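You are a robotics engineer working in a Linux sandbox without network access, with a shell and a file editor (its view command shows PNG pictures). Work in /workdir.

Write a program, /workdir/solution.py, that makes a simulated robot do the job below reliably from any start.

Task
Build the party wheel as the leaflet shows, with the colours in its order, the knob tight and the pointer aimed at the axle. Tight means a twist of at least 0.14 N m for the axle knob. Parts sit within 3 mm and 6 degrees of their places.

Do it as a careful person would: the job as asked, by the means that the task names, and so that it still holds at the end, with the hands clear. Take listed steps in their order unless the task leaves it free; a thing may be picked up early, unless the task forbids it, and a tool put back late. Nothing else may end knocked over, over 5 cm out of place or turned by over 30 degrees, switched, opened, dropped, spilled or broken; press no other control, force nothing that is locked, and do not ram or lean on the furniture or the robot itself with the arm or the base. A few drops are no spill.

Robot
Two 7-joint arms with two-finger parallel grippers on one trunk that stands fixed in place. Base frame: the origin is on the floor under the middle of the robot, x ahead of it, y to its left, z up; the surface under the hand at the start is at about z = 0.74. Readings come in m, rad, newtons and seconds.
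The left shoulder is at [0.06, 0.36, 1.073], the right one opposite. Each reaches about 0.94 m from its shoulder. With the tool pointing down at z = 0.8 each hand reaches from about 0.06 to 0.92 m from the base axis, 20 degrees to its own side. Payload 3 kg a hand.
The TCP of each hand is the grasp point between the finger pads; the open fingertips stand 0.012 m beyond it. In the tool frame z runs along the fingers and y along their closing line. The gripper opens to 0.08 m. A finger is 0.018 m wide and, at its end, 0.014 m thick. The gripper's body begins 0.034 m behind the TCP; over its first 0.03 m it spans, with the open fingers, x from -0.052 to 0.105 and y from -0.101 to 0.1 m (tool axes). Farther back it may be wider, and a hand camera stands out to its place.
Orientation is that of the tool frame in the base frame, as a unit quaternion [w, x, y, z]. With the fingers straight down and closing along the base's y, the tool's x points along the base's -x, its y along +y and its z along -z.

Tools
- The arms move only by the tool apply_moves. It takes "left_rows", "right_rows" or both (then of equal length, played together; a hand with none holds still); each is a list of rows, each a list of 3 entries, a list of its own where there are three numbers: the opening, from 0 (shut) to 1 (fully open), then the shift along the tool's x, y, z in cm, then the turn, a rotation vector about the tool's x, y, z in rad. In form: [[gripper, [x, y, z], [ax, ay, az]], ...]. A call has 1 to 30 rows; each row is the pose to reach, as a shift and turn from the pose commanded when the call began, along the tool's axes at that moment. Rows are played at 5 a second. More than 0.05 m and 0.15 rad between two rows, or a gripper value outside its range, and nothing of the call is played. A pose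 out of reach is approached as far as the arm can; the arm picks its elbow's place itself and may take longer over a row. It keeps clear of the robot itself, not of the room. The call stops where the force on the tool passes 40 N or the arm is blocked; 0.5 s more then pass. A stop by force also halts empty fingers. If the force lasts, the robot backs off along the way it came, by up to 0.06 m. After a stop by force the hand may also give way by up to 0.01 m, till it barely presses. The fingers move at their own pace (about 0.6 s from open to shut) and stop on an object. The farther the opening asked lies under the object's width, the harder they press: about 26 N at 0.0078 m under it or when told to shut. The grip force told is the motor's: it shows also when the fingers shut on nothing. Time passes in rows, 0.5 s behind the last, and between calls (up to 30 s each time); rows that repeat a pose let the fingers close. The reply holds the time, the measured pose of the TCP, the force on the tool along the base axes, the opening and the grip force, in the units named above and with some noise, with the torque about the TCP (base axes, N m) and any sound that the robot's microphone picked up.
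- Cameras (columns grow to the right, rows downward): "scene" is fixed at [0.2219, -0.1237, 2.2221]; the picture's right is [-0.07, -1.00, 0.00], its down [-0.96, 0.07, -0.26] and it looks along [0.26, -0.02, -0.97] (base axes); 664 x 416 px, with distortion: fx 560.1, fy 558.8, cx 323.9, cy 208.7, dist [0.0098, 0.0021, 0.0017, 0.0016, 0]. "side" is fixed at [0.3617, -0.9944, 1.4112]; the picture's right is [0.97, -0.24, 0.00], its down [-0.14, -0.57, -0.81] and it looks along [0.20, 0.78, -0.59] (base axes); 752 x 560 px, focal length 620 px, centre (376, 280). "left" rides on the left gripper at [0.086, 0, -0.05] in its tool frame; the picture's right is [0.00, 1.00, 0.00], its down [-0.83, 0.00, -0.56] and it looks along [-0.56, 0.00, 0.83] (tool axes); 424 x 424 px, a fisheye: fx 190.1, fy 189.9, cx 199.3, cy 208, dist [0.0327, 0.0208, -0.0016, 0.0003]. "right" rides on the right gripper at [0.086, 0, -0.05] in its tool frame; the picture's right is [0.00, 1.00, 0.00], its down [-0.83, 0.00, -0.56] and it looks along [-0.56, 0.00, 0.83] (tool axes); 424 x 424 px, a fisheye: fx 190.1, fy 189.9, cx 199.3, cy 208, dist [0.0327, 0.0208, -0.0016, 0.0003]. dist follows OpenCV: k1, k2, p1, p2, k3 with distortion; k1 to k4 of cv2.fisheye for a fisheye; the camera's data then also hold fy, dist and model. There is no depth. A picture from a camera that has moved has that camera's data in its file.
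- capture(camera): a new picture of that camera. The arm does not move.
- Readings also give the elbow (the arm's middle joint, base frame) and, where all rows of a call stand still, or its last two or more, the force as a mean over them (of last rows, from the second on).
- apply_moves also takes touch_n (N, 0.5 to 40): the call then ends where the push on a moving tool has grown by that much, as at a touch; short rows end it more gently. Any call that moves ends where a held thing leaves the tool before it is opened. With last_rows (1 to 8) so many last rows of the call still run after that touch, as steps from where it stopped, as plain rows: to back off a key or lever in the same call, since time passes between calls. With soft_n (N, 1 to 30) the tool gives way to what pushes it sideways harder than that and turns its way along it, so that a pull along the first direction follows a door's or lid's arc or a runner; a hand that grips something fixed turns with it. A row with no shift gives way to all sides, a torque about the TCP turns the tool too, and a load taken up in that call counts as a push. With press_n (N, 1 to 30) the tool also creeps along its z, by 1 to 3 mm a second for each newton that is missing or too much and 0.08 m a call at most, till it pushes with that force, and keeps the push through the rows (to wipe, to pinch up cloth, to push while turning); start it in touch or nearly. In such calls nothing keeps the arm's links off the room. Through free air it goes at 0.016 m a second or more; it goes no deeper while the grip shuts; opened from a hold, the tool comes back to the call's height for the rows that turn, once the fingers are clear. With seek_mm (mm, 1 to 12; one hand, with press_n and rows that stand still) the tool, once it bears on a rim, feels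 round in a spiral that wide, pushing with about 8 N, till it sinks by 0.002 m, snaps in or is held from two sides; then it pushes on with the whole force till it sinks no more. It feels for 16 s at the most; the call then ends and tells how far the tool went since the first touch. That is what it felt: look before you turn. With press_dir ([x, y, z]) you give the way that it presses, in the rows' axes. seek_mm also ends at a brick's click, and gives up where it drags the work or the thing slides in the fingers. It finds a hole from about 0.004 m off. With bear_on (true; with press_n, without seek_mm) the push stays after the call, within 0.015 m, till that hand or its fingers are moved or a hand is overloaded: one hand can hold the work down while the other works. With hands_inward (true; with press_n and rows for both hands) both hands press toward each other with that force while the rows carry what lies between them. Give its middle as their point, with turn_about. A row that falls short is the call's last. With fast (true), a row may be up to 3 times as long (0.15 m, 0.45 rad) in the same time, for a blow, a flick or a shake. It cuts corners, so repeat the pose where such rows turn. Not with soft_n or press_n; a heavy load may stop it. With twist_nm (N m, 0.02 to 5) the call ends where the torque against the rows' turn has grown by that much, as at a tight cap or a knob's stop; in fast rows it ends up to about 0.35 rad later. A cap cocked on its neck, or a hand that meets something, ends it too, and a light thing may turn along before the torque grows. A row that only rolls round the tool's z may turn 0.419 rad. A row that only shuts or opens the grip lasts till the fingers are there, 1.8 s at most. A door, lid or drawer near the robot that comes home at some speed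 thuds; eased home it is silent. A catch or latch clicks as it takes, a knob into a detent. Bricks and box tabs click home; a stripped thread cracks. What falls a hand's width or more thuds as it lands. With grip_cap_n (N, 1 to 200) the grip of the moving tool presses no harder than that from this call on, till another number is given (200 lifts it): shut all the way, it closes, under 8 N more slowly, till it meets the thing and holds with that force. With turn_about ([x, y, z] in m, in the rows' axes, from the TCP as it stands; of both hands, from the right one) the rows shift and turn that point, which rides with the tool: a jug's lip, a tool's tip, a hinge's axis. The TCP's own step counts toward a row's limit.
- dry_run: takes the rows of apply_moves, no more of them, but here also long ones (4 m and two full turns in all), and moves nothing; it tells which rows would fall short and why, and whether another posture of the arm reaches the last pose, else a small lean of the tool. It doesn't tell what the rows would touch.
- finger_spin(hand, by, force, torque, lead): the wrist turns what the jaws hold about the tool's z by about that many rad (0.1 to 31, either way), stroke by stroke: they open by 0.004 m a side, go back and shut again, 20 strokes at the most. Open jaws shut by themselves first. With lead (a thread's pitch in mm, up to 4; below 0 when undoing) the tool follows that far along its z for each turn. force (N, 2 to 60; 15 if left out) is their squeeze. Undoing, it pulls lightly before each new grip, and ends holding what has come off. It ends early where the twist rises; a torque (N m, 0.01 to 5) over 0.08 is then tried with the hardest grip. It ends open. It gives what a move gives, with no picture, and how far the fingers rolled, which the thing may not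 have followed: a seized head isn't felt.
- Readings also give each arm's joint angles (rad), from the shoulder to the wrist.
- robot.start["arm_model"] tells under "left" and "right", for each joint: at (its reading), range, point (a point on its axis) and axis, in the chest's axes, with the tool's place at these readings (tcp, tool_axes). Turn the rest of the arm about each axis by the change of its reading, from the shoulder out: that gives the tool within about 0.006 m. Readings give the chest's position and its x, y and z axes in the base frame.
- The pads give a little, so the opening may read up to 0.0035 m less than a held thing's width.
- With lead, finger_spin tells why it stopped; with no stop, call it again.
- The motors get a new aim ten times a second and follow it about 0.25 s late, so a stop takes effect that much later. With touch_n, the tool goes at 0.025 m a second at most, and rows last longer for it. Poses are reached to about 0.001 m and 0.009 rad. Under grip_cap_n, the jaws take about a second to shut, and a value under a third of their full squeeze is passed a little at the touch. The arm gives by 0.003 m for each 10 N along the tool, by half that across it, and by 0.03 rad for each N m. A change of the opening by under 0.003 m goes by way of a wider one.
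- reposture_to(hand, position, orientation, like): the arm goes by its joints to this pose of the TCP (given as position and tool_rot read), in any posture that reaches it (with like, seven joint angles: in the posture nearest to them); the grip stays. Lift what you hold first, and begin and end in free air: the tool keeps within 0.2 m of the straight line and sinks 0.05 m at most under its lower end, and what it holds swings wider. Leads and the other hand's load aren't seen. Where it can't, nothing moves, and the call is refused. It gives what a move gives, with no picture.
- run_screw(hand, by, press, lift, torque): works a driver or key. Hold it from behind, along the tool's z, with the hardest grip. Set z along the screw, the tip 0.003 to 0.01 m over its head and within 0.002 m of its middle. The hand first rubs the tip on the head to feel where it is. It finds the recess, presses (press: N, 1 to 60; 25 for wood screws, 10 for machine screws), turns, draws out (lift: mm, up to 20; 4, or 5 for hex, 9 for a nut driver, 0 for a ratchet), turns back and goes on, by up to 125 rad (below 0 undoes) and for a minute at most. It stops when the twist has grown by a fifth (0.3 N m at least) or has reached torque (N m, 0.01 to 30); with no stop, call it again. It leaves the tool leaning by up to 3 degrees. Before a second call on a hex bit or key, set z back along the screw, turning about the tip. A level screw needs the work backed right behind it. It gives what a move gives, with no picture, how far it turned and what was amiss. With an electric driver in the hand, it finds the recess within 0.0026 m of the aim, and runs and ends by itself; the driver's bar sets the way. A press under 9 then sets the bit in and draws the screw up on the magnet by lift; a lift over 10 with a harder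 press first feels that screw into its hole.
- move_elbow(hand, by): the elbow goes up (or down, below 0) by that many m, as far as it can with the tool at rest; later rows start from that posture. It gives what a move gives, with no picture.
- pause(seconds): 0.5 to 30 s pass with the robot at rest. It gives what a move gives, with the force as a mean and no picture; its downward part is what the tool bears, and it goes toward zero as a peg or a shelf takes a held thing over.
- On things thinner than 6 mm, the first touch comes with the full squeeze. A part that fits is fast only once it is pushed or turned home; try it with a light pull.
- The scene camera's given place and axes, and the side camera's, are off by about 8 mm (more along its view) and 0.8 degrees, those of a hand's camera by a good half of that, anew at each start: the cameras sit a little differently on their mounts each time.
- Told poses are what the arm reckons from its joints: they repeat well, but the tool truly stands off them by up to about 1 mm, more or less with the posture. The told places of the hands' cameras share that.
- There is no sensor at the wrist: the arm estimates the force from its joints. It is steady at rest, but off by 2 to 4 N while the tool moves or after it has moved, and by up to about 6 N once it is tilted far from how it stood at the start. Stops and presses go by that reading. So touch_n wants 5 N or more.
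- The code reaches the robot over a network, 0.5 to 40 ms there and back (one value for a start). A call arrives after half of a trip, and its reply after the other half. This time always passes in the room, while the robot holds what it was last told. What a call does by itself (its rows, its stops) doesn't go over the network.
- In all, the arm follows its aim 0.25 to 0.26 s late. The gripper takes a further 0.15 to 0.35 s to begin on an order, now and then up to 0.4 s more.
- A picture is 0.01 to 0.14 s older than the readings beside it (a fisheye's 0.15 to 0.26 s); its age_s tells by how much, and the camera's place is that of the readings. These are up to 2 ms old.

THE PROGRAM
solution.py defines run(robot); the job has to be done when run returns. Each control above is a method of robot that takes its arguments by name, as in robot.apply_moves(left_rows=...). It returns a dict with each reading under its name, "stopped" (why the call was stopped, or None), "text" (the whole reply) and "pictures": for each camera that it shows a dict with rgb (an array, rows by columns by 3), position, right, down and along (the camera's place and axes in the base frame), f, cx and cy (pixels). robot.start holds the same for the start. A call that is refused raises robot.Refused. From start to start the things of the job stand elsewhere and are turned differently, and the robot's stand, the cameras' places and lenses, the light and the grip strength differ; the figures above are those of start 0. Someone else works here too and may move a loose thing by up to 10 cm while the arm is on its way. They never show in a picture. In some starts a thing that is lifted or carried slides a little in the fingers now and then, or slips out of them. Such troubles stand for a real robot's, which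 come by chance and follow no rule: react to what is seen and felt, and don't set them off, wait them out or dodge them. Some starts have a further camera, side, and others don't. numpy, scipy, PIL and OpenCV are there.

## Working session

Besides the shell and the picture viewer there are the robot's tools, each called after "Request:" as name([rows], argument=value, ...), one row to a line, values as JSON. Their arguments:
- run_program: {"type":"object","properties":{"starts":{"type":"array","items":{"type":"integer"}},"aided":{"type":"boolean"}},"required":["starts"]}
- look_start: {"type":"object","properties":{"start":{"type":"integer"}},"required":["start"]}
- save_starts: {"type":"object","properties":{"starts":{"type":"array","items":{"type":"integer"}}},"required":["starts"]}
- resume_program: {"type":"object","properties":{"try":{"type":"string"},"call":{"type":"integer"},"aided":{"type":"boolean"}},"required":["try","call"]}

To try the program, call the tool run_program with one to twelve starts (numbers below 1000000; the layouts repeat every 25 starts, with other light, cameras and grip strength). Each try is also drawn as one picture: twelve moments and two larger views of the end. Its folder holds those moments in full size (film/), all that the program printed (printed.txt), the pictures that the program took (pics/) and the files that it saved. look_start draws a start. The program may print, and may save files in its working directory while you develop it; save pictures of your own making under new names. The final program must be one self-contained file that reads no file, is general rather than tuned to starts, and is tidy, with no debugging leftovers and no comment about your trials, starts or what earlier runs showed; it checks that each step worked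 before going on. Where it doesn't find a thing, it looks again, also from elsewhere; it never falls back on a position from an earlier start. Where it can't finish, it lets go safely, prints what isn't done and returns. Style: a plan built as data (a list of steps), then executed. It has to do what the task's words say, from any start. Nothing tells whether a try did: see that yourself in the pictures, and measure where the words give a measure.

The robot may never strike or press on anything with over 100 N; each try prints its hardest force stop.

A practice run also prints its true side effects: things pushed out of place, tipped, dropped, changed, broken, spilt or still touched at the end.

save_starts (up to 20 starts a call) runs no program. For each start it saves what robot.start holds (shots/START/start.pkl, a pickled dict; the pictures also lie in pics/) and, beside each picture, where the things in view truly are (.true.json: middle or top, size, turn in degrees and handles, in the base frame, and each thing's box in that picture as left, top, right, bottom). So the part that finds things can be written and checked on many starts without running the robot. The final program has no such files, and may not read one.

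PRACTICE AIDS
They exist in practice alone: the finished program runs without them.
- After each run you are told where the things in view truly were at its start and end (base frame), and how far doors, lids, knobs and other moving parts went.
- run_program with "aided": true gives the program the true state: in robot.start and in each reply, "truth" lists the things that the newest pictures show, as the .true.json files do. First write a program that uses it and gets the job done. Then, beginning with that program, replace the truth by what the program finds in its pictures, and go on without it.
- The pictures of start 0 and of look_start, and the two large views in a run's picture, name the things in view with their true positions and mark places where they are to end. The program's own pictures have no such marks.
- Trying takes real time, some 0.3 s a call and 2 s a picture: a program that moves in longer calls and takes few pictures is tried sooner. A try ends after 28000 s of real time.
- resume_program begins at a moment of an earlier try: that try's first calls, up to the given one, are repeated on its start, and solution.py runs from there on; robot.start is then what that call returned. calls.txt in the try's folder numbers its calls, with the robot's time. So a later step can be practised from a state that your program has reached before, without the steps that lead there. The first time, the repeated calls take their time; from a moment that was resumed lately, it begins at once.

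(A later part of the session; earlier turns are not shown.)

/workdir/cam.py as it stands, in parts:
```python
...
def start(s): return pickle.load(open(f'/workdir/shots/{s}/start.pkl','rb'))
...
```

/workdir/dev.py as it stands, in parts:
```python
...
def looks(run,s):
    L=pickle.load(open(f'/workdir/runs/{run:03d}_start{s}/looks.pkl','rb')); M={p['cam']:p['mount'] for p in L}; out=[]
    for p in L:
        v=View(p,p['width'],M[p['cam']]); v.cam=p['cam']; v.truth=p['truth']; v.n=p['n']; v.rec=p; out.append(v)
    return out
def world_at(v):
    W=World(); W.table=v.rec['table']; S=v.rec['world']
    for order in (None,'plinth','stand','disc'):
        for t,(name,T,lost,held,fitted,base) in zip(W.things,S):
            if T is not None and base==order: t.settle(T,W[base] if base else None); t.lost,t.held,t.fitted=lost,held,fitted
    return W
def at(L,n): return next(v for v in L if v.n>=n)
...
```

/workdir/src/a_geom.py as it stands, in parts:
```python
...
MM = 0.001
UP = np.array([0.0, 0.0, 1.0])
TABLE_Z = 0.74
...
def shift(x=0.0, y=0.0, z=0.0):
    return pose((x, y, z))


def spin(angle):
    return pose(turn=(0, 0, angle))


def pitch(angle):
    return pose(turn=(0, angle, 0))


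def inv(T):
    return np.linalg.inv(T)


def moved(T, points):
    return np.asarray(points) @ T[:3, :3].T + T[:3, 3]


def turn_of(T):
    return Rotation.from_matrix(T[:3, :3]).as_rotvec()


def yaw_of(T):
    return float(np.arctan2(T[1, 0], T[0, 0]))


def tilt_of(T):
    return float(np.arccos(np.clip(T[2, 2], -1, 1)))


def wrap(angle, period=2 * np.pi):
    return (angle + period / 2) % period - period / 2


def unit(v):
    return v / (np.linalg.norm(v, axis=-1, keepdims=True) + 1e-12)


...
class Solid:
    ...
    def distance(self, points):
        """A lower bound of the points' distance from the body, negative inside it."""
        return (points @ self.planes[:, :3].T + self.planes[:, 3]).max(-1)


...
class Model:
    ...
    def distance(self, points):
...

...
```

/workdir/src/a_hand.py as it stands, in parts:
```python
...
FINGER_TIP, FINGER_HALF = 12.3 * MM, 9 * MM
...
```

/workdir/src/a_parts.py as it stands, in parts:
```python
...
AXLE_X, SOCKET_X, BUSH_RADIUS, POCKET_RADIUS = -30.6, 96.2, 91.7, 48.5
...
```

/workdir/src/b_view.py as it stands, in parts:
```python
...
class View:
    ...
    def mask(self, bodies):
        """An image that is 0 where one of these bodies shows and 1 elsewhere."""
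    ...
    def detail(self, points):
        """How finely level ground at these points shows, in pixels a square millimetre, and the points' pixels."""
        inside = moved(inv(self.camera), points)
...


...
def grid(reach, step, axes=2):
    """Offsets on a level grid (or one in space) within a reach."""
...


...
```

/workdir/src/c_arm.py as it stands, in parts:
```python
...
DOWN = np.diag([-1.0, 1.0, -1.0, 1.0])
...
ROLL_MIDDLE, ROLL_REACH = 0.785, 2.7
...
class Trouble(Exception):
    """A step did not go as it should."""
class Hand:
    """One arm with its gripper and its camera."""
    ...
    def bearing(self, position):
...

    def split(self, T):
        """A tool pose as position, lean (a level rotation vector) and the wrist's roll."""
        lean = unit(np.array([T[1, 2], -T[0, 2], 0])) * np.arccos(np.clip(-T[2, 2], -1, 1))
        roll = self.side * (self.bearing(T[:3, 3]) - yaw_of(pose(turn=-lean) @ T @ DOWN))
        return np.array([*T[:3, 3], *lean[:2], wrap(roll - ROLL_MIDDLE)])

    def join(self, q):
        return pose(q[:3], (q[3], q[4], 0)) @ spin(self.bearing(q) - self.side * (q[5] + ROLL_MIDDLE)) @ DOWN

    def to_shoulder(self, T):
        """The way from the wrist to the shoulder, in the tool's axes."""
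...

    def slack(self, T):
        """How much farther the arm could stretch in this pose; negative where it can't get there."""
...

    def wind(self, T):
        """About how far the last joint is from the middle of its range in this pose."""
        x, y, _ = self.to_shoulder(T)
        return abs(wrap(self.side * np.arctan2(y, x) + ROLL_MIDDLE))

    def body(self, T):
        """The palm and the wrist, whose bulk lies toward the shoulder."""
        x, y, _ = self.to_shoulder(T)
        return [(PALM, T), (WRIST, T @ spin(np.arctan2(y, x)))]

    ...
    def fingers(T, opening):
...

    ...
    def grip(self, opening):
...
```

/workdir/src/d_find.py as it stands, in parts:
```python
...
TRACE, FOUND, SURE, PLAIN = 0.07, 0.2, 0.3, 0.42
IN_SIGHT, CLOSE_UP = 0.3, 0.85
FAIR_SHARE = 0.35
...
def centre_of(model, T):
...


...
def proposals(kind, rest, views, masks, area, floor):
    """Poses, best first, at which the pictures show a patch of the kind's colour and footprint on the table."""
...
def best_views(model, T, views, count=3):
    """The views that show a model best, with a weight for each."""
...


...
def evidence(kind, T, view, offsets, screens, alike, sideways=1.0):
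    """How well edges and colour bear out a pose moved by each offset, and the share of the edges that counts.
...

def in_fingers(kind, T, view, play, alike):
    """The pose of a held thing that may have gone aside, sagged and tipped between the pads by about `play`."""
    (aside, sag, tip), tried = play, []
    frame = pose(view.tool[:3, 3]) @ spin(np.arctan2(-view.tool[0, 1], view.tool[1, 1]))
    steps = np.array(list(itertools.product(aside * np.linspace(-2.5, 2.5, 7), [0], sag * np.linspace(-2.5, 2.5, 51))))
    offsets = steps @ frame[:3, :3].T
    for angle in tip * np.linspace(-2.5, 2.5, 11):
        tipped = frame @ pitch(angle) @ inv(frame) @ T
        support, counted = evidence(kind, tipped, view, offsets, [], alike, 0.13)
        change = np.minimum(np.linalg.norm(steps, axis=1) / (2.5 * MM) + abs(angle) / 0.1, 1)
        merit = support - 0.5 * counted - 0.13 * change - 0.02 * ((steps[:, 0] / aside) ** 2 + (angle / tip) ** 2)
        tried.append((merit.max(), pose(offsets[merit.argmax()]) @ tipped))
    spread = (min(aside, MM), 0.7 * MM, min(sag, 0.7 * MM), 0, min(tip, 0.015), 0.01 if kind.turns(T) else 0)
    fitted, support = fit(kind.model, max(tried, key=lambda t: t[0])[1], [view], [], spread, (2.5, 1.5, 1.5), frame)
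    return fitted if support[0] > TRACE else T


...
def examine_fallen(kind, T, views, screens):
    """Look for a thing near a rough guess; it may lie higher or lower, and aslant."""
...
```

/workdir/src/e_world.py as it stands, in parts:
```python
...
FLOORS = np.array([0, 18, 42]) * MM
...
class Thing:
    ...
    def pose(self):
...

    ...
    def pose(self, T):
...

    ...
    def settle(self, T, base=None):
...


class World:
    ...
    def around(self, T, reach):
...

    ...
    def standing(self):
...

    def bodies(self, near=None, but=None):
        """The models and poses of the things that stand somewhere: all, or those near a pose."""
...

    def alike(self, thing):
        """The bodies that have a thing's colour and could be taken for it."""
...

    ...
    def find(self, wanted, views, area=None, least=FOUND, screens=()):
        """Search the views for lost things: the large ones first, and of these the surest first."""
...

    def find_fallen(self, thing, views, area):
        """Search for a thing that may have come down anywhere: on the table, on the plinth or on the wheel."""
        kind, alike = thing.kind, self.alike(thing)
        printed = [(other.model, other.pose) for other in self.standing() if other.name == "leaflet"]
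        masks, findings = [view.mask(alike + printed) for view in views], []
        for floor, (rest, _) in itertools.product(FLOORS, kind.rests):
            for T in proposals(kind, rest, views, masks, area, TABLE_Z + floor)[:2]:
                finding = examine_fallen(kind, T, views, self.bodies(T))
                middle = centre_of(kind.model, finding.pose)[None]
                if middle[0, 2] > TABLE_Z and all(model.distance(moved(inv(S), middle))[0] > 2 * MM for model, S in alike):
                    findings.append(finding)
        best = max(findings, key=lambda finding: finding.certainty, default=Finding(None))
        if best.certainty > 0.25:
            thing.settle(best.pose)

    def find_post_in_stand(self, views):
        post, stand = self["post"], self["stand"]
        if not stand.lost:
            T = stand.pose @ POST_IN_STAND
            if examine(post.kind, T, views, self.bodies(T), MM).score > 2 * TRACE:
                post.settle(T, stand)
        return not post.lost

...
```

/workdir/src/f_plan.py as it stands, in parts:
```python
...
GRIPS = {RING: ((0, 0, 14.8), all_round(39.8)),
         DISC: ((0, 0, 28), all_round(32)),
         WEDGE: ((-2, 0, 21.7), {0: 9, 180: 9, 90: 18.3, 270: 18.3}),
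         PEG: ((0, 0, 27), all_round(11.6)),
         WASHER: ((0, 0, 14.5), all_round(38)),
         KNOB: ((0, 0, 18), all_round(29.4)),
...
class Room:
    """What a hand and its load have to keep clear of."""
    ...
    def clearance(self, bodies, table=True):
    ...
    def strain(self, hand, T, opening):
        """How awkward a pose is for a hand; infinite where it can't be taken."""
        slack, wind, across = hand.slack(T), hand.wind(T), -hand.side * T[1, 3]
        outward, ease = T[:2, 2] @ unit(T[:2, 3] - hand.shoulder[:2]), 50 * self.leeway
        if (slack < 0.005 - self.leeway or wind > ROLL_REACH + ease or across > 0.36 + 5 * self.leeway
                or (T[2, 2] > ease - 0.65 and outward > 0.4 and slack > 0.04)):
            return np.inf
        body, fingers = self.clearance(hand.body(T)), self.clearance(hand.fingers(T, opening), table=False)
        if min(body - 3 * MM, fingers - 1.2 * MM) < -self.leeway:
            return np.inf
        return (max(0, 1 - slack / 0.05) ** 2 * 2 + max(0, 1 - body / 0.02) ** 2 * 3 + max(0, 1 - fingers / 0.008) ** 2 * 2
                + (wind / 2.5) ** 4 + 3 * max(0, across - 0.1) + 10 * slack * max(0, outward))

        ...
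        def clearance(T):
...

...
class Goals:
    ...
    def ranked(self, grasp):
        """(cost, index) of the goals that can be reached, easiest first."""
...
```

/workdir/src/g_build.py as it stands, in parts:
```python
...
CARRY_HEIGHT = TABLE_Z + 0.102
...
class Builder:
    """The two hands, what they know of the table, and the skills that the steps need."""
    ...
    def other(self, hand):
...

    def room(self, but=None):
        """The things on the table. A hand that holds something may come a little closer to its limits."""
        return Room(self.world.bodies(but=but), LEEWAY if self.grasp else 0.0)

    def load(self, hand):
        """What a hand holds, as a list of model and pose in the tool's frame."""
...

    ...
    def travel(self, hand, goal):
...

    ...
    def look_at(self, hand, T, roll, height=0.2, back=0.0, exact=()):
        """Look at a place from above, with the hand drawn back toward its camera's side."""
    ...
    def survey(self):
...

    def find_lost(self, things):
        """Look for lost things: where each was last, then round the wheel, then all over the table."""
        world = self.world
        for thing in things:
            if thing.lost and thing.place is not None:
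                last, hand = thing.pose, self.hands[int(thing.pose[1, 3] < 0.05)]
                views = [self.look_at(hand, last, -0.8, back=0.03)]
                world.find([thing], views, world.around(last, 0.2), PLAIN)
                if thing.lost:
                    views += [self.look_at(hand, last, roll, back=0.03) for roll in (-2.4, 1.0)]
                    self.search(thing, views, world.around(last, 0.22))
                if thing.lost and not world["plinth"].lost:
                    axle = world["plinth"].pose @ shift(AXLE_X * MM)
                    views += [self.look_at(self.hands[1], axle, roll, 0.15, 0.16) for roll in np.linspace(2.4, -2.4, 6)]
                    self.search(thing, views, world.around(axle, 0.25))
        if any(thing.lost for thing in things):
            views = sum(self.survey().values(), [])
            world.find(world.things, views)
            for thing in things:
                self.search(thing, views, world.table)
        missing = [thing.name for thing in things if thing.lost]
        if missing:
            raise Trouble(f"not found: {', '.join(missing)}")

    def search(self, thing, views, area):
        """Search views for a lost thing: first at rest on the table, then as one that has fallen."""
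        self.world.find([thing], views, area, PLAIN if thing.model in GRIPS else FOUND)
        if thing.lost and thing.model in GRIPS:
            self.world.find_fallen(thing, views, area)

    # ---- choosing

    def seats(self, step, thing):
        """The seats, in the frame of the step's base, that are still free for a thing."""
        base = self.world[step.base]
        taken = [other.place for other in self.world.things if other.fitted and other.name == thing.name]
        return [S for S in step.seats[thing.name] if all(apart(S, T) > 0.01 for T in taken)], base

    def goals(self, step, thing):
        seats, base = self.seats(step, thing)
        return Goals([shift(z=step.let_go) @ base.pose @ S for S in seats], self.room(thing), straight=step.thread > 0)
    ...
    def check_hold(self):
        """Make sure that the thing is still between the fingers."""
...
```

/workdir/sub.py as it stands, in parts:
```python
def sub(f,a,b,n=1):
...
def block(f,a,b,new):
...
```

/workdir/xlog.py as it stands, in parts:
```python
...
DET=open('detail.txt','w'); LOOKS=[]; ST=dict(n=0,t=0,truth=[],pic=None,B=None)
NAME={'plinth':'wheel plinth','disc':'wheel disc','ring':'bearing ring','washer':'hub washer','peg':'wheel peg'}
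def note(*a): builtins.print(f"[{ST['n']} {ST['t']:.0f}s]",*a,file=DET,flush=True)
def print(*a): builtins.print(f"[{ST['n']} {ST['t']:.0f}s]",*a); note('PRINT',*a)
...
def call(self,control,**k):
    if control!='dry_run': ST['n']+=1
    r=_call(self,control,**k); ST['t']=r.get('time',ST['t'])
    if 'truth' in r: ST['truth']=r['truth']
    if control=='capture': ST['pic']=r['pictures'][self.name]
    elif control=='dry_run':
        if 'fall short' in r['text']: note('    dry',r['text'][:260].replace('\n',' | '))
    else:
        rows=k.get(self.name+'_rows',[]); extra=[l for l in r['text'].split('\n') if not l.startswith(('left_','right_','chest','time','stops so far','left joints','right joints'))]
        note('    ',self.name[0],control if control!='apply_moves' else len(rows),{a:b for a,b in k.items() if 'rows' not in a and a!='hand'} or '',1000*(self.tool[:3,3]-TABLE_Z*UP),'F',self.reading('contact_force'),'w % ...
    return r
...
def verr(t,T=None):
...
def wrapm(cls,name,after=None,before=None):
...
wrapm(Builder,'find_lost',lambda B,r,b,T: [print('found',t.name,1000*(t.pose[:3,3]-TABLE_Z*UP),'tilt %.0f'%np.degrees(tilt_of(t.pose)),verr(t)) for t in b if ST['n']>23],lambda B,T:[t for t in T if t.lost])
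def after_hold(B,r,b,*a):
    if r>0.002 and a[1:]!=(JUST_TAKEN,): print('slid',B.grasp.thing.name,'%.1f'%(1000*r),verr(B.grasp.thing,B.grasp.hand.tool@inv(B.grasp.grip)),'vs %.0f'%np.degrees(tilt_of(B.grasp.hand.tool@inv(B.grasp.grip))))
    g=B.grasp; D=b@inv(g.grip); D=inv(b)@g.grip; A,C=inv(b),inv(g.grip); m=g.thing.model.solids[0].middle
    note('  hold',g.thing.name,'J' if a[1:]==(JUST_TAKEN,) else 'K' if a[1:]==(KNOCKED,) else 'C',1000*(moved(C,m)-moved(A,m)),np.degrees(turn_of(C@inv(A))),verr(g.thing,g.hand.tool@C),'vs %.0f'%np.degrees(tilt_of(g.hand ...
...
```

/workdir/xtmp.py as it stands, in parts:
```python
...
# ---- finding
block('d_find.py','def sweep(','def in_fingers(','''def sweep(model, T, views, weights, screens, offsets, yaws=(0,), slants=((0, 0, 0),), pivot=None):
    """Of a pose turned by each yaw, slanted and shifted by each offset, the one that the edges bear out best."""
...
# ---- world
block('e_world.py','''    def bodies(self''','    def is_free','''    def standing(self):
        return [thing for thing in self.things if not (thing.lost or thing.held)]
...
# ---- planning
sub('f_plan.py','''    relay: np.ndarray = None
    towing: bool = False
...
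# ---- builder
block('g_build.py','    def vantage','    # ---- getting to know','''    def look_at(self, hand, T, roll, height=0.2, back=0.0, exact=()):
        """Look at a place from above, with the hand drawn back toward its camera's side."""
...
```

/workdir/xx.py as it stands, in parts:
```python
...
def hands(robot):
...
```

```bash
cd /workdir && export OMP_NUM_THREADS=1 && cat > p9.py <<'E'
from dev import *
import pickle
from scipy.optimize import least_squares
L=looks(22,162); v=at(L,295); W=world_at(v); t=[t for t in W.things if t.name=='peg' and not t.fitted][0]
S=pickle.load(open('shots/12/start.pkl','rb')); M=S['arm_model']['left']
class R: start=S
h=Hand(R,dict(S),'left')
T0=np.eye(4); T0[:3,:3]=np.array(M['tool_axes']).T; T0[:3,3]=M['tcp']; rng=np.array(M['range'])
def fk(q):
    T=np.eye(4)
    for d,p,a in zip(q-M['at'],M['point'],M['axis']): T=T@pose(p,np.array(a)*d)@pose(-np.array(p))
    return pose(S['chest position'])@T@T0
def ik(T):
    best=None
    for q0 in ([0,1.2,0,0.7,0,2.2,-2.9],[0,1.2,0.5,0.7,0,2.2,-3.2],[0,1.2,-0.5,0.7,0,2.2,-3.2]):
        def f(q):
            D=inv(fk(q))@T; return np.r_[D[:3,3]*1000,turn_of(D)*100,0.05*(q[2]),0.05*q[4]]
        r=least_squares(f,q0,bounds=(rng[:,0]+.02,rng[:,1]-.02))
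        if best is None or r.cost<best.cost: best=r
    return np.linalg.norm(best.fun[:6]),best.x
room=Room([(o.model,o.pose) for o in W.standing() if o is not t]); out=[]
for yaw,lean,back in itertools.product(range(0,360,5),(35,45,50,55),(0,6)):
    l=np.radians(lean); depth=FINGER_TIP*np.cos(l)+FINGER_HALF*abs(np.sin(l))
    tool=shift(*t.pose[:2,3],TABLE_Z+0.0147+depth)@spin(np.radians(yaw))@shift(back*MM)@DOWN@pitch(l)
    sl,wi=h.slack(tool),h.wind(tool)
    if sl<-0.003 or wi>3: continue
    b=room.clearance(h.body(tool)); f=room.clearance(h.fingers(tool,.0186))
    if b>-0.003:
        e,q=ik(tool); print(yaw,lean,back,'slack %.1f wind %.2f body %.1f fing %.1f ik %.1f'%(sl*1e3,wi,b*1e3,f*1e3,e),np.degrees(q).round())
E
python p9.py
```

```text
130 50 6 slack -0.7 wind 2.62 body 18.2 fing 14.7 ik 28.2 [ -27.   98.   67.   50.  -64.   23. -208.]
130 55 0 slack -2.6 wind 2.53 body 11.9 fing 14.7 ik 32.3 [ -26.   98.   65.   50.  -61.   18. -208.]
130 55 6 slack 1.1 wind 2.53 body 11.9 fing 14.7 ik 31.4 [ -27.   98.   65.   52.  -62.   18. -208.]
135 45 0 slack -1.4 wind 2.79 body 21.7 fing 14.7 ik 19.3 [ -23.   98.   67.   45.  -63.   27. -208.]
135 45 6 slack 2.8 wind 2.79 body 24.5 fing 14.7 ik 18.0 [ -25.   98.   68.   47.  -64.   27. -208.]
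135 50 0 slack 1.5 wind 2.70 body 18.2 fing 14.7 ik 21.9 [ -24.   98.   65.   47.  -60.   22. -208.]
135 50 6 slack 5.7 wind 2.69 body 18.2 fing 14.7 ik 20.7 [ -26.   98.   66.   49.  -62.   22. -208.]
135 55 0 slack 3.5 wind 2.60 body 11.9 fing 14.7 ik 25.2 [ -25.   98.   63.   49.  -58.   16. -208.]
135 55 6 slack 7.6 wind 2.59 body 11.9 fing 14.7 ik 24.1 [ -26.   98.   64.   51.  -60.   16. -208.]
140 45 0 slack 3.3 wind 2.89 body 16.6 fing 14.7 ik 12.2 [ -22.   98.   66.   44.  -59.   26. -208.]
140 45 6 slack 7.9 wind 2.88 body 20.9 fing 14.7 ik 10.6 [ -24.   98.   67.   46.  -61.   26. -208.]
140 50 0 slack 6.2 wind 2.79 body 18.2 fing 14.7 ik 14.8 [ -23.   98.   64.   46.  -57.   20. -208.]
140 50 6 slack 10.8 wind 2.78 body 18.2 fing 14.7 ik 13.4 [ -25.   98.   65.   49.  -59.   20. -208.]
140 55 0 slack 8.2 wind 2.67 body 11.9 fing 14.7 ik 18.2 [ -24.   98.   62.   48.  -55.   14. -208.]
140 55 6 slack 12.7 wind 2.67 body 11.9 fing 14.7 ik 16.9 [ -26.   98.   63.   50.  -57.   14. -208.]
145 45 0 slack 7.0 wind 3.00 body 11.3 fing 14.7 ik 5.1 [ -21.   98.   64.   42.  -56.   25. -208.]
145 45 6 slack 11.9 wind 2.99 body 15.7 fing 14.7 ik 3.3 [ -23.   98.   65.   45.  -58.   25. -208.]
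145 50 0 slack 9.8 wind 2.89 body 13.6 fing 14.7 ik 7.8 [ -22.   98.   62.   45.  -54.   18. -208.]
145 50 6 slack 14.6 wind 2.88 body 18.2 fing 14.7 ik 6.2 [ -24.   98.   63.   48.  -56.   18. -208.]
145 55 0 slack 11.5 wind 2.76 body 11.9 fing 14.7 ik 11.3 [ -23.   98.   60.   47.  -52.   12. -208.]
145 55 6 slack 16.3 wind 2.76 body 11.9 fing 14.7 ik 9.8 [ -25.   98.   61.   50.  -54.   12. -208.]
150 55 0 slack 13.4 wind 2.87 body 9.9 fing 14.7 ik 4.8 [ -21.   98.   59.   46.  -48.    9. -208.]
150 55 6 slack 18.5 wind 2.87 body 11.9 fing 14.7 ik 3.0 [ -23.   98.   60.   49.  -50.    9. -208.]
155 35 6 slack 8.5 wind 2.89 body 0.7 fing 14.7 ik 0.0 [  -6.   82.   21.   44.   -7.   24. -208.]
155 55 6 slack 19.4 wind 3.00 body 8.8 fing 14.7 ik 0.0 [ -19.   93.   48.   50.  -36.    2. -208.]
160 45 6 slack 18.4 wind 2.89 body -0.9 fing 14.7 ik 0.0 [  -7.   81.   22.   53.   -4.    7. -208.]
160 50 6 slack 19.6 wind 2.98 body 1.4 fing 14.7 ik 0.0 [ -10.   84.   29.   53.  -11.    1. -208.]
165 55 6 slack 18.6 wind 2.90 body -2.9 fing 14.7 ik 0.0 [  -7.   85.   25.   53.   -3.   -8. -208.]
```

```bash
cd /workdir && export OMP_NUM_THREADS=1 && sed -i 's/for q0 in (.*):/for q0 in ([0,1.2,0,0.7,0,0.3,1.9],[0,1.2,0.5,0.7,0,0.3,1.9],[0,1.2,-0.5,0.7,0,.3,1.9]):/' p9.py && sed -i 's/np.degrees(q).round())/np.degrees(q).round(),round(h.split(tool)[5],2))/' p9.py && python p9.py
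```

```text
130 50 6 slack -0.7 wind 2.62 body 18.2 fing 14.7 ik 0.5 [-11.  96.  48.  27.  -0.  38. 105.] -3.14
130 55 0 slack -2.6 wind 2.53 body 11.9 fing 14.7 ik 1.9 [-12.  98.  55.  27.  -0.  35. 100.] 3.14
130 55 6 slack 1.1 wind 2.53 body 11.9 fing 14.7 ik 0.0 [-10.  91.  34.  31.  27.  36.  92.] -3.14
135 45 0 slack -1.4 wind 2.79 body 21.7 fing 14.7 ik 1.0 [ -8.  94.  40.  27.  -0.  35. 115.] 3.05
135 45 6 slack 2.8 wind 2.79 body 24.5 fing 14.7 ik 0.0 [ -7.  87.  26.  36.  19.  32. 109.] 3.05
135 50 0 slack 1.5 wind 2.70 body 18.2 fing 14.7 ik 0.0 [ -8.  90.  30.  33.  23.  31. 103.] 3.05
135 50 6 slack 5.7 wind 2.69 body 18.2 fing 14.7 ik 0.0 [-11.  86.  32.  40.  22.  28. 101.] 3.05
135 55 0 slack 3.5 wind 2.60 body 11.9 fing 14.7 ik 0.0 [-11.  89.  36.  37.  26.  28.  95.] 3.05
135 55 6 slack 7.6 wind 2.59 body 11.9 fing 14.7 ik 0.0 [-13.  87.  38.  42.  25.  25.  94.] 3.05
140 45 0 slack 3.3 wind 2.89 body 16.6 fing 14.7 ik 0.0 [ -6.  87.  26.  37.  18.  27. 114.] 2.96
140 45 6 slack 7.9 wind 2.88 body 20.9 fing 14.7 ik 0.0 [ -9.  84.  27.  43.  17.  25. 113.] 2.97
140 50 0 slack 6.2 wind 2.79 body 18.2 fing 14.7 ik 0.0 [-10.  87.  32.  41.  20.  23. 107.] 2.96
140 50 6 slack 10.8 wind 2.78 body 18.2 fing 14.7 ik 0.0 [-12.  85.  34.  46.  19.  21. 106.] 2.97
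140 55 0 slack 8.2 wind 2.67 body 11.9 fing 14.7 ik 0.0 [-12.  88.  39.  43.  23.  20.  98.] 2.96
140 55 6 slack 12.7 wind 2.67 body 11.9 fing 14.7 ik 0.0 [-15.  86.  41.  47.  22.  18.  97.] 2.97
145 45 0 slack 7.0 wind 3.00 body 11.3 fing 14.7 ik 0.0 [ -5.  84.  22.  42.  21.  22. 118.] 2.88
145 45 6 slack 11.9 wind 2.99 body 15.7 fing 14.7 ik 0.0 [ -8.  82.  25.  47.  18.  19. 118.] 2.88
145 50 0 slack 9.8 wind 2.89 body 13.6 fing 14.7 ik 0.0 [-10.  85.  33.  45.  17.  16. 112.] 2.88
145 50 6 slack 14.6 wind 2.88 body 18.2 fing 14.7 ik 0.0 [-12.  84.  35.  49.  16.  14. 112.] 2.88
145 55 0 slack 11.5 wind 2.76 body 11.9 fing 14.7 ik 0.0 [-13.  87.  41.  47.  19.  13. 103.] 2.88
145 55 6 slack 16.3 wind 2.76 body 11.9 fing 14.7 ik 0.0 [-16.  86.  43.  51.  17.  11. 103.] 2.88
150 55 0 slack 13.4 wind 2.87 body 9.9 fing 14.7 ik 0.0 [-13.  88.  41.  49.  14.   7. 111.] 2.79
150 55 6 slack 18.5 wind 2.87 body 11.9 fing 14.7 ik 0.0 [-15.  87.  43.  53.  12.   5. 111.] 2.79
155 35 6 slack 8.5 wind 2.89 body 0.7 fing 14.7 ik 7.7 [ 23.  87. -45.  44.  90.  37. 118.] 2.7
155 55 6 slack 19.4 wind 3.00 body 8.8 fing 14.7 ik 0.0 [-13.  86.  39.  53.  12.  -0. 118.] 2.7
160 45 6 slack 18.4 wind 2.89 body -0.9 fing 14.7 ik 0.0 [ 14.  81. -15.  46.  68.  17. 118.] 2.62
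160 50 6 slack 19.6 wind 2.98 body 1.4 fing 14.7 ik 0.0 [ -0.  80.  16.  50.  39.   4. 118.] 2.62
165 55 6 slack 18.6 wind 2.90 body -2.9 fing 14.7 ik 0.0 [ -3.  84.  25.  49.  33.  -6. 118.] 2.53
```

```bash
cd /workdir && export OMP_NUM_THREADS=1 && cp -r src src_022 && cat > ed.py <<'E'
from sub import sub, block
# wrist branch
block('c_arm.py','    def split(self, T):','    def join(','''    def split(self, T):
        """A tool pose as position, lean (a level rotation vector) and the wrist's roll."""
        lean = unit(np.array([T[1, 2], -T[0, 2], 0])) * np.arccos(np.clip(-T[2, 2], -1, 1))
        roll = self.side * (self.bearing(T[:3, 3]) - yaw_of(pose(turn=-lean) @ T @ DOWN)) - ROLL_MIDDLE
        return np.array([*T[:3, 3], *lean[:2], self.wind(T) + wrap(roll - self.wind(T))])

''')
block('c_arm.py','    def wind(self, T):','    def body(','''    def wind(self, T):
        """About how far the last joint is turned from the middle of its range in this pose."""
        x, y, _ = self.to_shoulder(T)
        return -wrap(self.side * np.arctan2(y, x) + ROLL_MIDDLE)

''')
sub('f_plan.py','hand.slack(T), hand.wind(T), -hand','hand.slack(T), abs(hand.wind(T)), -hand')

# finding fallen things
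sub('d_find.py','''def in_fingers(''','''def plainness(kind, T, views, screens, alike):
    """How well a pose is borne out by the views that show it best. It takes two, and the poorest counts most."""
    values = []
    for view in best_views(kind.model, T, views, 4)[0]:
        support, counted = evidence(kind, T, view, grid(MM, MM), screens, alike)
        if counted.mean() * search(view, kind.model, T, grid(0, 1), view.fingers() + screens)[1] > 0.35:
            values.append((support / (counted + 1e-9)).max())
    return (min(values) + np.mean(values)) / 2 if len(values) > 1 else 0.0


def in_fingers(''')
block('e_world.py','    def find_fallen(','    def find_post_in_stand(','''    def rests(self, model, T, within):
        """Whether a pose is about in touch with the table or a known thing, and not inside one."""
        return (abs(Room(self.bodies(T)).clearance([(model, T)])) < within
                and all(m.distance(moved(inv(S), centre_of(model, T))[None])[0] > 0 for m, S in self.bodies(T)))

    def weigh(self, thing, T, views):
        """Fit a fallen thing near a rough guess. Returns how plainly it shows, and its pose."""
        screens = self.bodies(T)
        T = examine_fallen(thing.kind, T, views, screens).pose
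        if not self.rests(thing.model, T, 3.5 * MM):
            return 0.0, T
        return plainness(thing.kind, T, views, screens, self.alike(thing)), T

    def leads(self, thing, views, area):
        """Poses, best first, at which a fallen thing may lie: on the table, on the plinth or on the wheel."""
        printed = [(other.model, other.pose) for other in self.standing() if other.name == "leaflet"]
        masks, found = [view.mask(self.alike(thing) + printed) for view in views], []
        for floor, (rest, _) in itertools.product(FLOORS, thing.kind.rests):
            poses = proposals(thing.kind, rest, views, masks, area, TABLE_Z + floor)
            poses = itertools.islice((T for T in poses if self.rests(thing.model, T, 10 * MM)), 2)
            found += [self.weigh(thing, T, views) for T in poses]
        return [T for value, T in sorted(found, key=lambda lead: -lead[0]) if value > LEAD]

''')
sub('d_find.py','IN_SIGHT, CLOSE_UP','LEAD, PROOF = 0.3, 0.5\nIN_SIGHT, CLOSE_UP')
block('g_build.py','    def find_lost(self','    # ---- choosing','''    def find_lost(self, things):
        """Look for those of the things that are lost."""
        for thing in things:
            searches, tried = self.searches(thing), []
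            while thing.lost:
                views, area = next(searches, (None, None))
                if views is None:
                    raise Trouble(f"the {thing.name} is not to be found")
                self.world.find([thing], views, area, PLAIN if thing.model in GRIPS else FOUND)
                if thing.lost and thing.model in GRIPS and len(views) > 1:
                    self.follow_leads(thing, views, area, tried)

    def searches(self, thing):
        """Ever more views, each time with the area to search: where a thing was last, the wheel, the whole table."""
        world, views = self.world, []
        if thing.place is not None:
            last = thing.pose
            for rolls in ((-0.8,), (-2.4, 1.0)):
                views += [self.look_at(self.nearer(last), last, roll, back=0.03) for roll in rolls]
                yield views, world.around(last, 0.22)
            if not world["plinth"].lost:
                axle = world["plinth"].pose @ shift(AXLE_X * MM)
                views += [self.look_at(self.hands[1], axle, roll, 0.15, 0.16) for roll in np.linspace(2.4, -2.4, 6)]
                yield views, world.around(axle, 0.25)
        yield views + sum(self.survey().values(), []), world.table

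    def follow_leads(self, thing, views, area, tried):
        """Look closely, from three sides, at the places where a lost thing may lie, until it shows plainly."""
        for T in self.world.leads(thing, views, area)[:3]:
            middle = pose(centre_of(thing.model, T))
            if any(np.linalg.norm((middle - other)[:3, 3]) < 8 * MM for other in tried):
                continue
            tried.append(middle)
            height = middle[2, 3] - TABLE_Z + 0.09
            close = [self.look_at(self.nearer(T), middle, roll, height) for roll in (1.0, -0.7, -2.4)]
            value, T = self.world.weigh(thing, T, close + views)
            if value > PROOF:
                return thing.settle(T)

''')
sub('g_build.py','''    def room(self, but=None):''','''    def nearer(self, T):
        return self.hands[int(T[1, 3] < 0.05)]

    def room(self, but=None):''')
E
python ed.py
cat > mkres.py <<'E'
"""mkres.py run start n [harness]: build a solution that goes on from look n of an earlier try"""
import sys,pickle,base64,re,subprocess,glob,ast
run,s,n=map(int,sys.argv[1:4]); d=f'runs/{run:03d}_start{s}'
L=pickle.load(open(d+'/looks.pkl','rb')); p=next(p for p in L if p['n']>=n); n=p['n']
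det=open(d+'/detail.txt').read(); order=ast.literal_eval(re.search(r"ready (\[[^]]*\])",det).group(1))
S=pickle.load(open('shots/12/start.pkl','rb'))
st=dict(world=p['world'],table=p['table'],mounts={q['cam']:q['mount'] for q in L},order=order,arm=S['arm_model'],n=n)
calls=[l.split() for l in open(d+'/calls.txt') if l[0].isdigit()]
if run<=22: call=[c for c in calls if c[-1]!='dry_run'][n-1]
else: call=[c for c in calls if int(c[0])==n][0]
st['n']=int(call[0]); print(d,call)
open('xtmp.py','w').write(open('xlog.py').read()+f'''
import base64
RES=pickle.loads(base64.b64decode({base64.b64encode(pickle.dumps(st))!r}))
def get_ready(B):
    W=B.world; W.table=RES['table']; ST['n']=RES['n']; note('ready',RES['order'])
    for h in B.hands: h.mount=RES['mounts'][h.name]; h.opening=h.width
    for order in (None,'plinth','stand','disc'):
        for t,(name,T,lost,held,fitted,base) in zip(W.things,RES['world']):
            if T is not None and base==order: t.settle(T,W[base] if base else None); t.lost,t.held,t.fitted=lost,held,fitted
    return RES['order']
Builder.get_ready=get_ready
_run2=run
def run(robot):
    robot.start.setdefault('arm_model',RES['arm']); _run2(robot)
'''+''.join(open(f).read() for f in sys.argv[4:]))
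subprocess.run(['./mk.sh','xtmp.py'])
E
python - <<'E'
from sub import sub, block
sub('xlog.py',"    if control!='dry_run': ST['n']+=1","    ST['n']+=1")
sub('xlog.py',"'peg':'wheel peg'}","'peg':'wheel peg','post':'pointer post','knob':'axle knob'}")
sub('xlog.py',"def after_hold(","""def after_weigh(W,r,b,t,T,V):
    if r[0]>0.2: note('  weigh',t.name,len(V),'%.2f'%r[0],1000*(centre_of(t.model,r[1])-TABLE_Z*UP),'tilt %.0f'%np.degrees(tilt_of(r[1])),verr(t,r[1]))
wrapm(World,'weigh',after_weigh)
def after_hold(""")
E
python mkres.py 22 162 292; head -3 runs/022_start162/calls.txt
```

```text
runs/022_start162 ['309', '504.8', 's', 'capture']
1 3.1 s apply_moves
2 4.9 s apply_moves
3 5.3 s capture
```

```bash
cd /workdir && cat > xdrop.py <<'E'

SPARE_TRIES=40
_bring=Builder.bring
def bring(B,step):
    g=B.grasp; h=g.hand; name=g.thing.name.split()[-1]
    if DROPS.get(name):
        r,a=DROPS[name].pop(0); W=B.world
        seats,base=B.seats(step,g.thing); seat=base.pose@seats[B.goals(step,g.thing).ranked(g)[0][1]]
        at=W['plinth'].pose@shift(AXLE_X*MM)@spin(np.radians(a))@shift(r*MM)
        T=seat.copy(); T[:3,3]=[*at[:2,3],CARRY_HEIGHT]
        B.travel(h,T@g.grip); h.grip(g.opening+0.01); h.grip(0); print('DROP',g.thing.name,r,a)
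        B.check_hold()
    return _bring(B,step)
Builder.bring=bring
_co=Builder.carry_out
def co(B,step):
    if step.title.startswith(STOP): raise Trouble('end of test')
    _co(B,step)
Builder.carry_out=co
E
cat > xa.py <<'E'
DROPS={'peg':[(60,100),(95,200),(50,300),(125,10),(105,80)]}; STOP='washer'
E
python mkres.py 22 162 292 xa.py xdrop.py
```

```text
runs/022_start162 ['309', '504.8', 's', 'capture']
```

Request:
resume_program(try="022_start162", call=309, aided=true)

```text
start 162: the program ran to its end; ended at 524 s after 53 calls; force stops 0; side effects: none; picture: runs/023_start162/film.png
truly, at the start (base frame, m): wheel plinth middle [0.553, -0.06, 0.78], turned -89.0 degrees; bearing ring middle [0.72, 0.084, 0.745], turned -104.0 degrees; wheel disc middle [0.583, 0.269, 0.758], turned 86.0 degrees; red wedge middle [0.673, -0.247, 0.751], turned 5.0 degrees; wheel peg middle [0.935, 0.28, 0.756], turned 17.0 degrees; yellow wedge middle [0.438, -0.319, 0.751], turned -59.0 degrees; wheel peg middle [0.598, 0.104, 0.756], turned 14.0 degrees; blue wedge middle [0.607, -0.4, 0.751], turned 1.0 degrees; wheel peg middle [0.681, 0.138, 0.756], turned 176.0 degrees; orange wedge middle [0.516, -0.506, 0.751], turned 91.0 degrees; wheel peg middle [0.75, 0.005, 0.756], turned 179.0 degrees; green wedge middle [0.778, -0.558, 0.751], turned -101.0 degrees; wheel peg middle [0.836, 0.274, 0.756], turned -20.0 degrees; purple wedge middle [0.614, -0.549, 0.751], turned -170.0 degrees; wheel peg middle [0.903, 0.389, 0.756], turned -117.0 degrees; hub washer middle [0.413, -0.113, 0.744], turned 51.0 degrees
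truly, at the end (base frame, m): wheel plinth middle [0.553, -0.06, 0.78], turned -89.0 degrees; bearing ring middle [0.553, -0.029, 0.763], turned -119.0 degrees; wheel disc middle [0.552, -0.029, 0.786], turned 29.0 degrees; red wedge middle [0.504, -0.028, 0.788], turned -91.0 degrees; wheel peg middle [0.935, 0.28, 0.756], turned 17.0 degrees; yellow wedge middle [0.528, -0.07, 0.788], turned -32.0 degrees; wheel peg middle [0.554, 0.063, 0.793], turned 42.0 degrees; blue wedge middle [0.576, -0.07, 0.788], turned 29.0 degrees; wheel peg middle [0.473, 0.019, 0.793], turned 161.0 degrees; orange wedge middle [0.602, -0.03, 0.788], turned 90.0 degrees; wheel peg middle [0.631, -0.076, 0.794], turned 147.0 degrees; green wedge middle [0.577, 0.013, 0.788], turned 150.0 degrees; wheel peg middle [0.472, -0.074, 0.793], turned -80.0 degrees; purple wedge middle [0.528, 0.015, 0.788], turned -151.0 degrees; wheel peg middle [0.551, -0.12, 0.793], turned -43.0 degrees; hub washer middle [0.413, -0.113, 0.744], turned 51.0 degrees
r from 0 to 1
[336 0s] pegs into the rim: dry_run was refused: 1.0025 is not a number from 0 to 1
[337 0s] pegs into the rim: dry_run was refused: 1.0025 is not a number from 0 to 1
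[338 0s] pegs into the rim: dry_run was refused: 1.0025 is not a number from 0 to 1
[339 0s] pegs into the rim: dry_run was refused: 1.0025 is not a number from 0 to 1
[340 0s] pegs into the rim: dry_run was refused: 1.0025 is not a number from 0 to 1
[341 0s] pegs into the rim: dry_run was refused: 1.0025 is not a number from 0 to 1
[342 0s] pegs into the rim: dry_run was refused: 1.0025 is not a number from 0 to 1
[343 0s] pegs into the rim: dry_run was refused: 1.0025 is not a number from 0 to 1
[344 0s] pegs into the rim: dry_run was refused: 1.0025 is not a number from 0 to 1
[345 0s] pegs into the rim: dry_run was refused: 1.0025 is not a number from 0 to 1
[346 0s] pegs into the rim: dry_run was refused: 1.0025 is not a number from 0 to 1
[347 0s] pegs into the rim: dry_run was refused: 1.0025 is not a number from 0 to 1
[348 0s] pegs into the rim: dry_run was refused: 1.0025 is not a number from 0 to 1
[349 0s] pegs into the rim: dry_run was refused: 1.0025 is not a number from 0 to 1
[350 0s] pegs into the rim: dry_run was refused: 1.0025 is not a number from 0 to 1
[351 0s] pegs into the rim: dry_run was refused: 1.0025 is not a number from 0 to 1
[352 0s] pegs into the rim: dry_run was refused: 1.0025 is not a number from 0 to 1
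[353 0s] pegs into the rim: dry_run was refused: 1.0025 is not a number from 0 to 1
[354 0s] pegs into the rim: dry_run was refused: 1.0025 is not a number from 0 to 1
[355 0s] pegs into the rim: dry_run was refused: 1.0025 is not a number from 0 to 1
[356 0s] pegs into the rim: dry_run was refused: 1.0025 is not a number from 0 to 1
[357 0s] pegs into the rim: dry_run was refused: 1.0025 is not a number from 0 to 1
[358 0s] pegs into the rim: dry_run was refused: 1.0025 is not a number from 0 to 1
[359 0s] pegs into the rim: dry_run was refused: 1.0025 is not a number from 0 to 1
[360 0s] pegs into the rim: dry_run was refused: 1.0025 is not a number from 0 to 1
[361 0s] pegs into the rim: dry_run was refused: 1.0025 is not a number from 0 to 1
[361 0s] Stopped: dry_run was refused: 1.0025 is not a number from 0 to 1. Not done: pegs into the rim; washer onto the axle; knob screwed tight; post into the socket; pointer onto the post.
[362 0s] While clearing the hands: apply_moves was refused: 1.0025 is not a number from 0 to 1
[362 0s] cpu 18
```

```bash
cd /workdir && sed -i 's/h.opening=h.width/h.opening=min(h.width,FULL_WIDTH)/' mkres.py && python mkres.py 22 162 292 xa.py xdrop.py
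```

```text
runs/022_start162 ['309', '504.8', 's', 'capture']
```

Request:
resume_program(try="022_start162", call=309, aided=true)

```text
start 162: the program ran to its end; ended at 7636 s after 2357 calls; force stops 0; side effects: none; picture: runs/024_start162/film.png
truly, at the start (base frame, m): wheel plinth middle [0.553, -0.06, 0.78], turned -89.0 degrees; bearing ring middle [0.72, 0.084, 0.745], turned -104.0 degrees; wheel disc middle [0.583, 0.269, 0.758], turned 86.0 degrees; red wedge middle [0.673, -0.247, 0.751], turned 5.0 degrees; wheel peg middle [0.935, 0.28, 0.756], turned 17.0 degrees; yellow wedge middle [0.438, -0.319, 0.751], turned -59.0 degrees; wheel peg middle [0.598, 0.104, 0.756], turned 14.0 degrees; blue wedge middle [0.607, -0.4, 0.751], turned 1.0 degrees; wheel peg middle [0.681, 0.138, 0.756], turned 176.0 degrees; orange wedge middle [0.516, -0.506, 0.751], turned 91.0 degrees; wheel peg middle [0.75, 0.005, 0.756], turned 179.0 degrees; green wedge middle [0.778, -0.558, 0.751], turned -101.0 degrees; wheel peg middle [0.836, 0.274, 0.756], turned -20.0 degrees; purple wedge middle [0.614, -0.549, 0.751], turned -170.0 degrees; wheel peg middle [0.903, 0.389, 0.756], turned -117.0 degrees; hub washer middle [0.413, -0.113, 0.744], turned 51.0 degrees
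truly, at the end (base frame, m): wheel plinth middle [0.521, -0.137, 0.78], turned -84.0 degrees; wheel disc middle [0.518, -0.107, 0.786], turned 30.0 degrees; red wedge middle [0.469, -0.108, 0.788], turned -90.0 degrees; wheel peg middle [0.476, -0.138, 0.8], turned -20.0 degrees; yellow wedge middle [0.493, -0.15, 0.788], turned -31.0 degrees; wheel peg middle [0.518, -0.015, 0.794], turned 43.0 degrees; blue wedge middle [0.541, -0.149, 0.788], turned 30.0 degrees; wheel peg middle [0.438, -0.061, 0.793], turned 161.0 degrees; orange wedge middle [0.567, -0.108, 0.788], turned 90.0 degrees; wheel peg middle [0.597, -0.153, 0.794], turned 148.0 degrees; green wedge middle [0.542, -0.066, 0.788], turned 150.0 degrees; wheel peg middle [0.438, -0.153, 0.793], turned -80.0 degrees; purple wedge middle [0.493, -0.065, 0.788], turned -150.0 degrees; wheel peg middle [0.517, -0.199, 0.793], turned -42.0 degrees; hub washer middle [0.413, -0.113, 0.744], turned 51.0 degrees; pointer post middle [0.787, -0.183, 0.78], turned -118.0 degrees
t to be found
[886 2135s] pegs into the rim: the peg is not to be found
[939 2288s] pegs into the rim: the peg is not to be found
[985 2414s] pegs into the rim: the peg is not to be found
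[1025 2537s] pegs into the rim: the peg is not to be found
[1065 2656s] pegs into the rim: the peg is not to be found
[1123 2845s] pegs into the rim: the peg is not to be found
[1177 3020s] pegs into the rim: the peg is not to be found
[1218 3120s] pegs into the rim: the peg is not to be found
[1258 3233s] pegs into the rim: the peg is not to be found
[1304 3386s] pegs into the rim: the peg is not to be found
[1358 3520s] pegs into the rim: the peg is not to be found
[1404 3680s] pegs into the rim: the peg is not to be found
[1445 3793s] pegs into the rim: the peg is not to be found
[1492 3936s] pegs into the rim: the peg is not to be found
[1538 4116s] pegs into the rim: the peg is not to be found
[1579 4228s] pegs into the rim: the peg is not to be found
[1619 4355s] pegs into the rim: the peg is not to be found
[1671 4555s] pegs into the rim: the peg is not to be found
[1718 4706s] pegs into the rim: the peg is not to be found
[1758 4815s] pegs into the rim: the peg is not to be found
[1798 4941s] pegs into the rim: the peg is not to be found
[1850 5127s] pegs into the rim: the peg is not to be found
[1891 5238s] pegs into the rim: the peg is not to be found
[1937 5385s] pegs into the rim: the peg is not to be found
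[1990 5549s] pegs into the rim: the peg is not to be found
[2038 5667s] pegs into the rim: the peg is not to be found
[2084 5821s] pegs into the rim: the peg is not to be found
[2137 5964s] pegs into the rim: the peg is not to be found
[2189 6158s] pegs into the rim: the peg is not to be found
[2230 6272s] pegs into the rim: the peg is not to be found
[2283 6440s] pegs into the rim: the peg is not to be found
[2329 6592s] pegs into the rim: the peg is not to be found
[2388 6807s] pegs into the rim: the peg is not to be found
[2434 6946s] pegs into the rim: the peg is not to be found
[2480 7063s] pegs into the rim: the peg is not to be found
[2520 7178s] pegs into the rim: the peg is not to be found
[2573 7338s] pegs into the rim: the peg is not to be found
[2619 7473s] pegs into the rim: the peg is not to be found
[2665 7631s] pegs into the rim: the peg is not to be found
[2665 7631s] Stopped: the peg is not to be found. Not done: pegs into the rim; washer onto the axle; knob screwed tight; post into the socket; pointer onto the post.
[2666 7636s] cpu 3462
```

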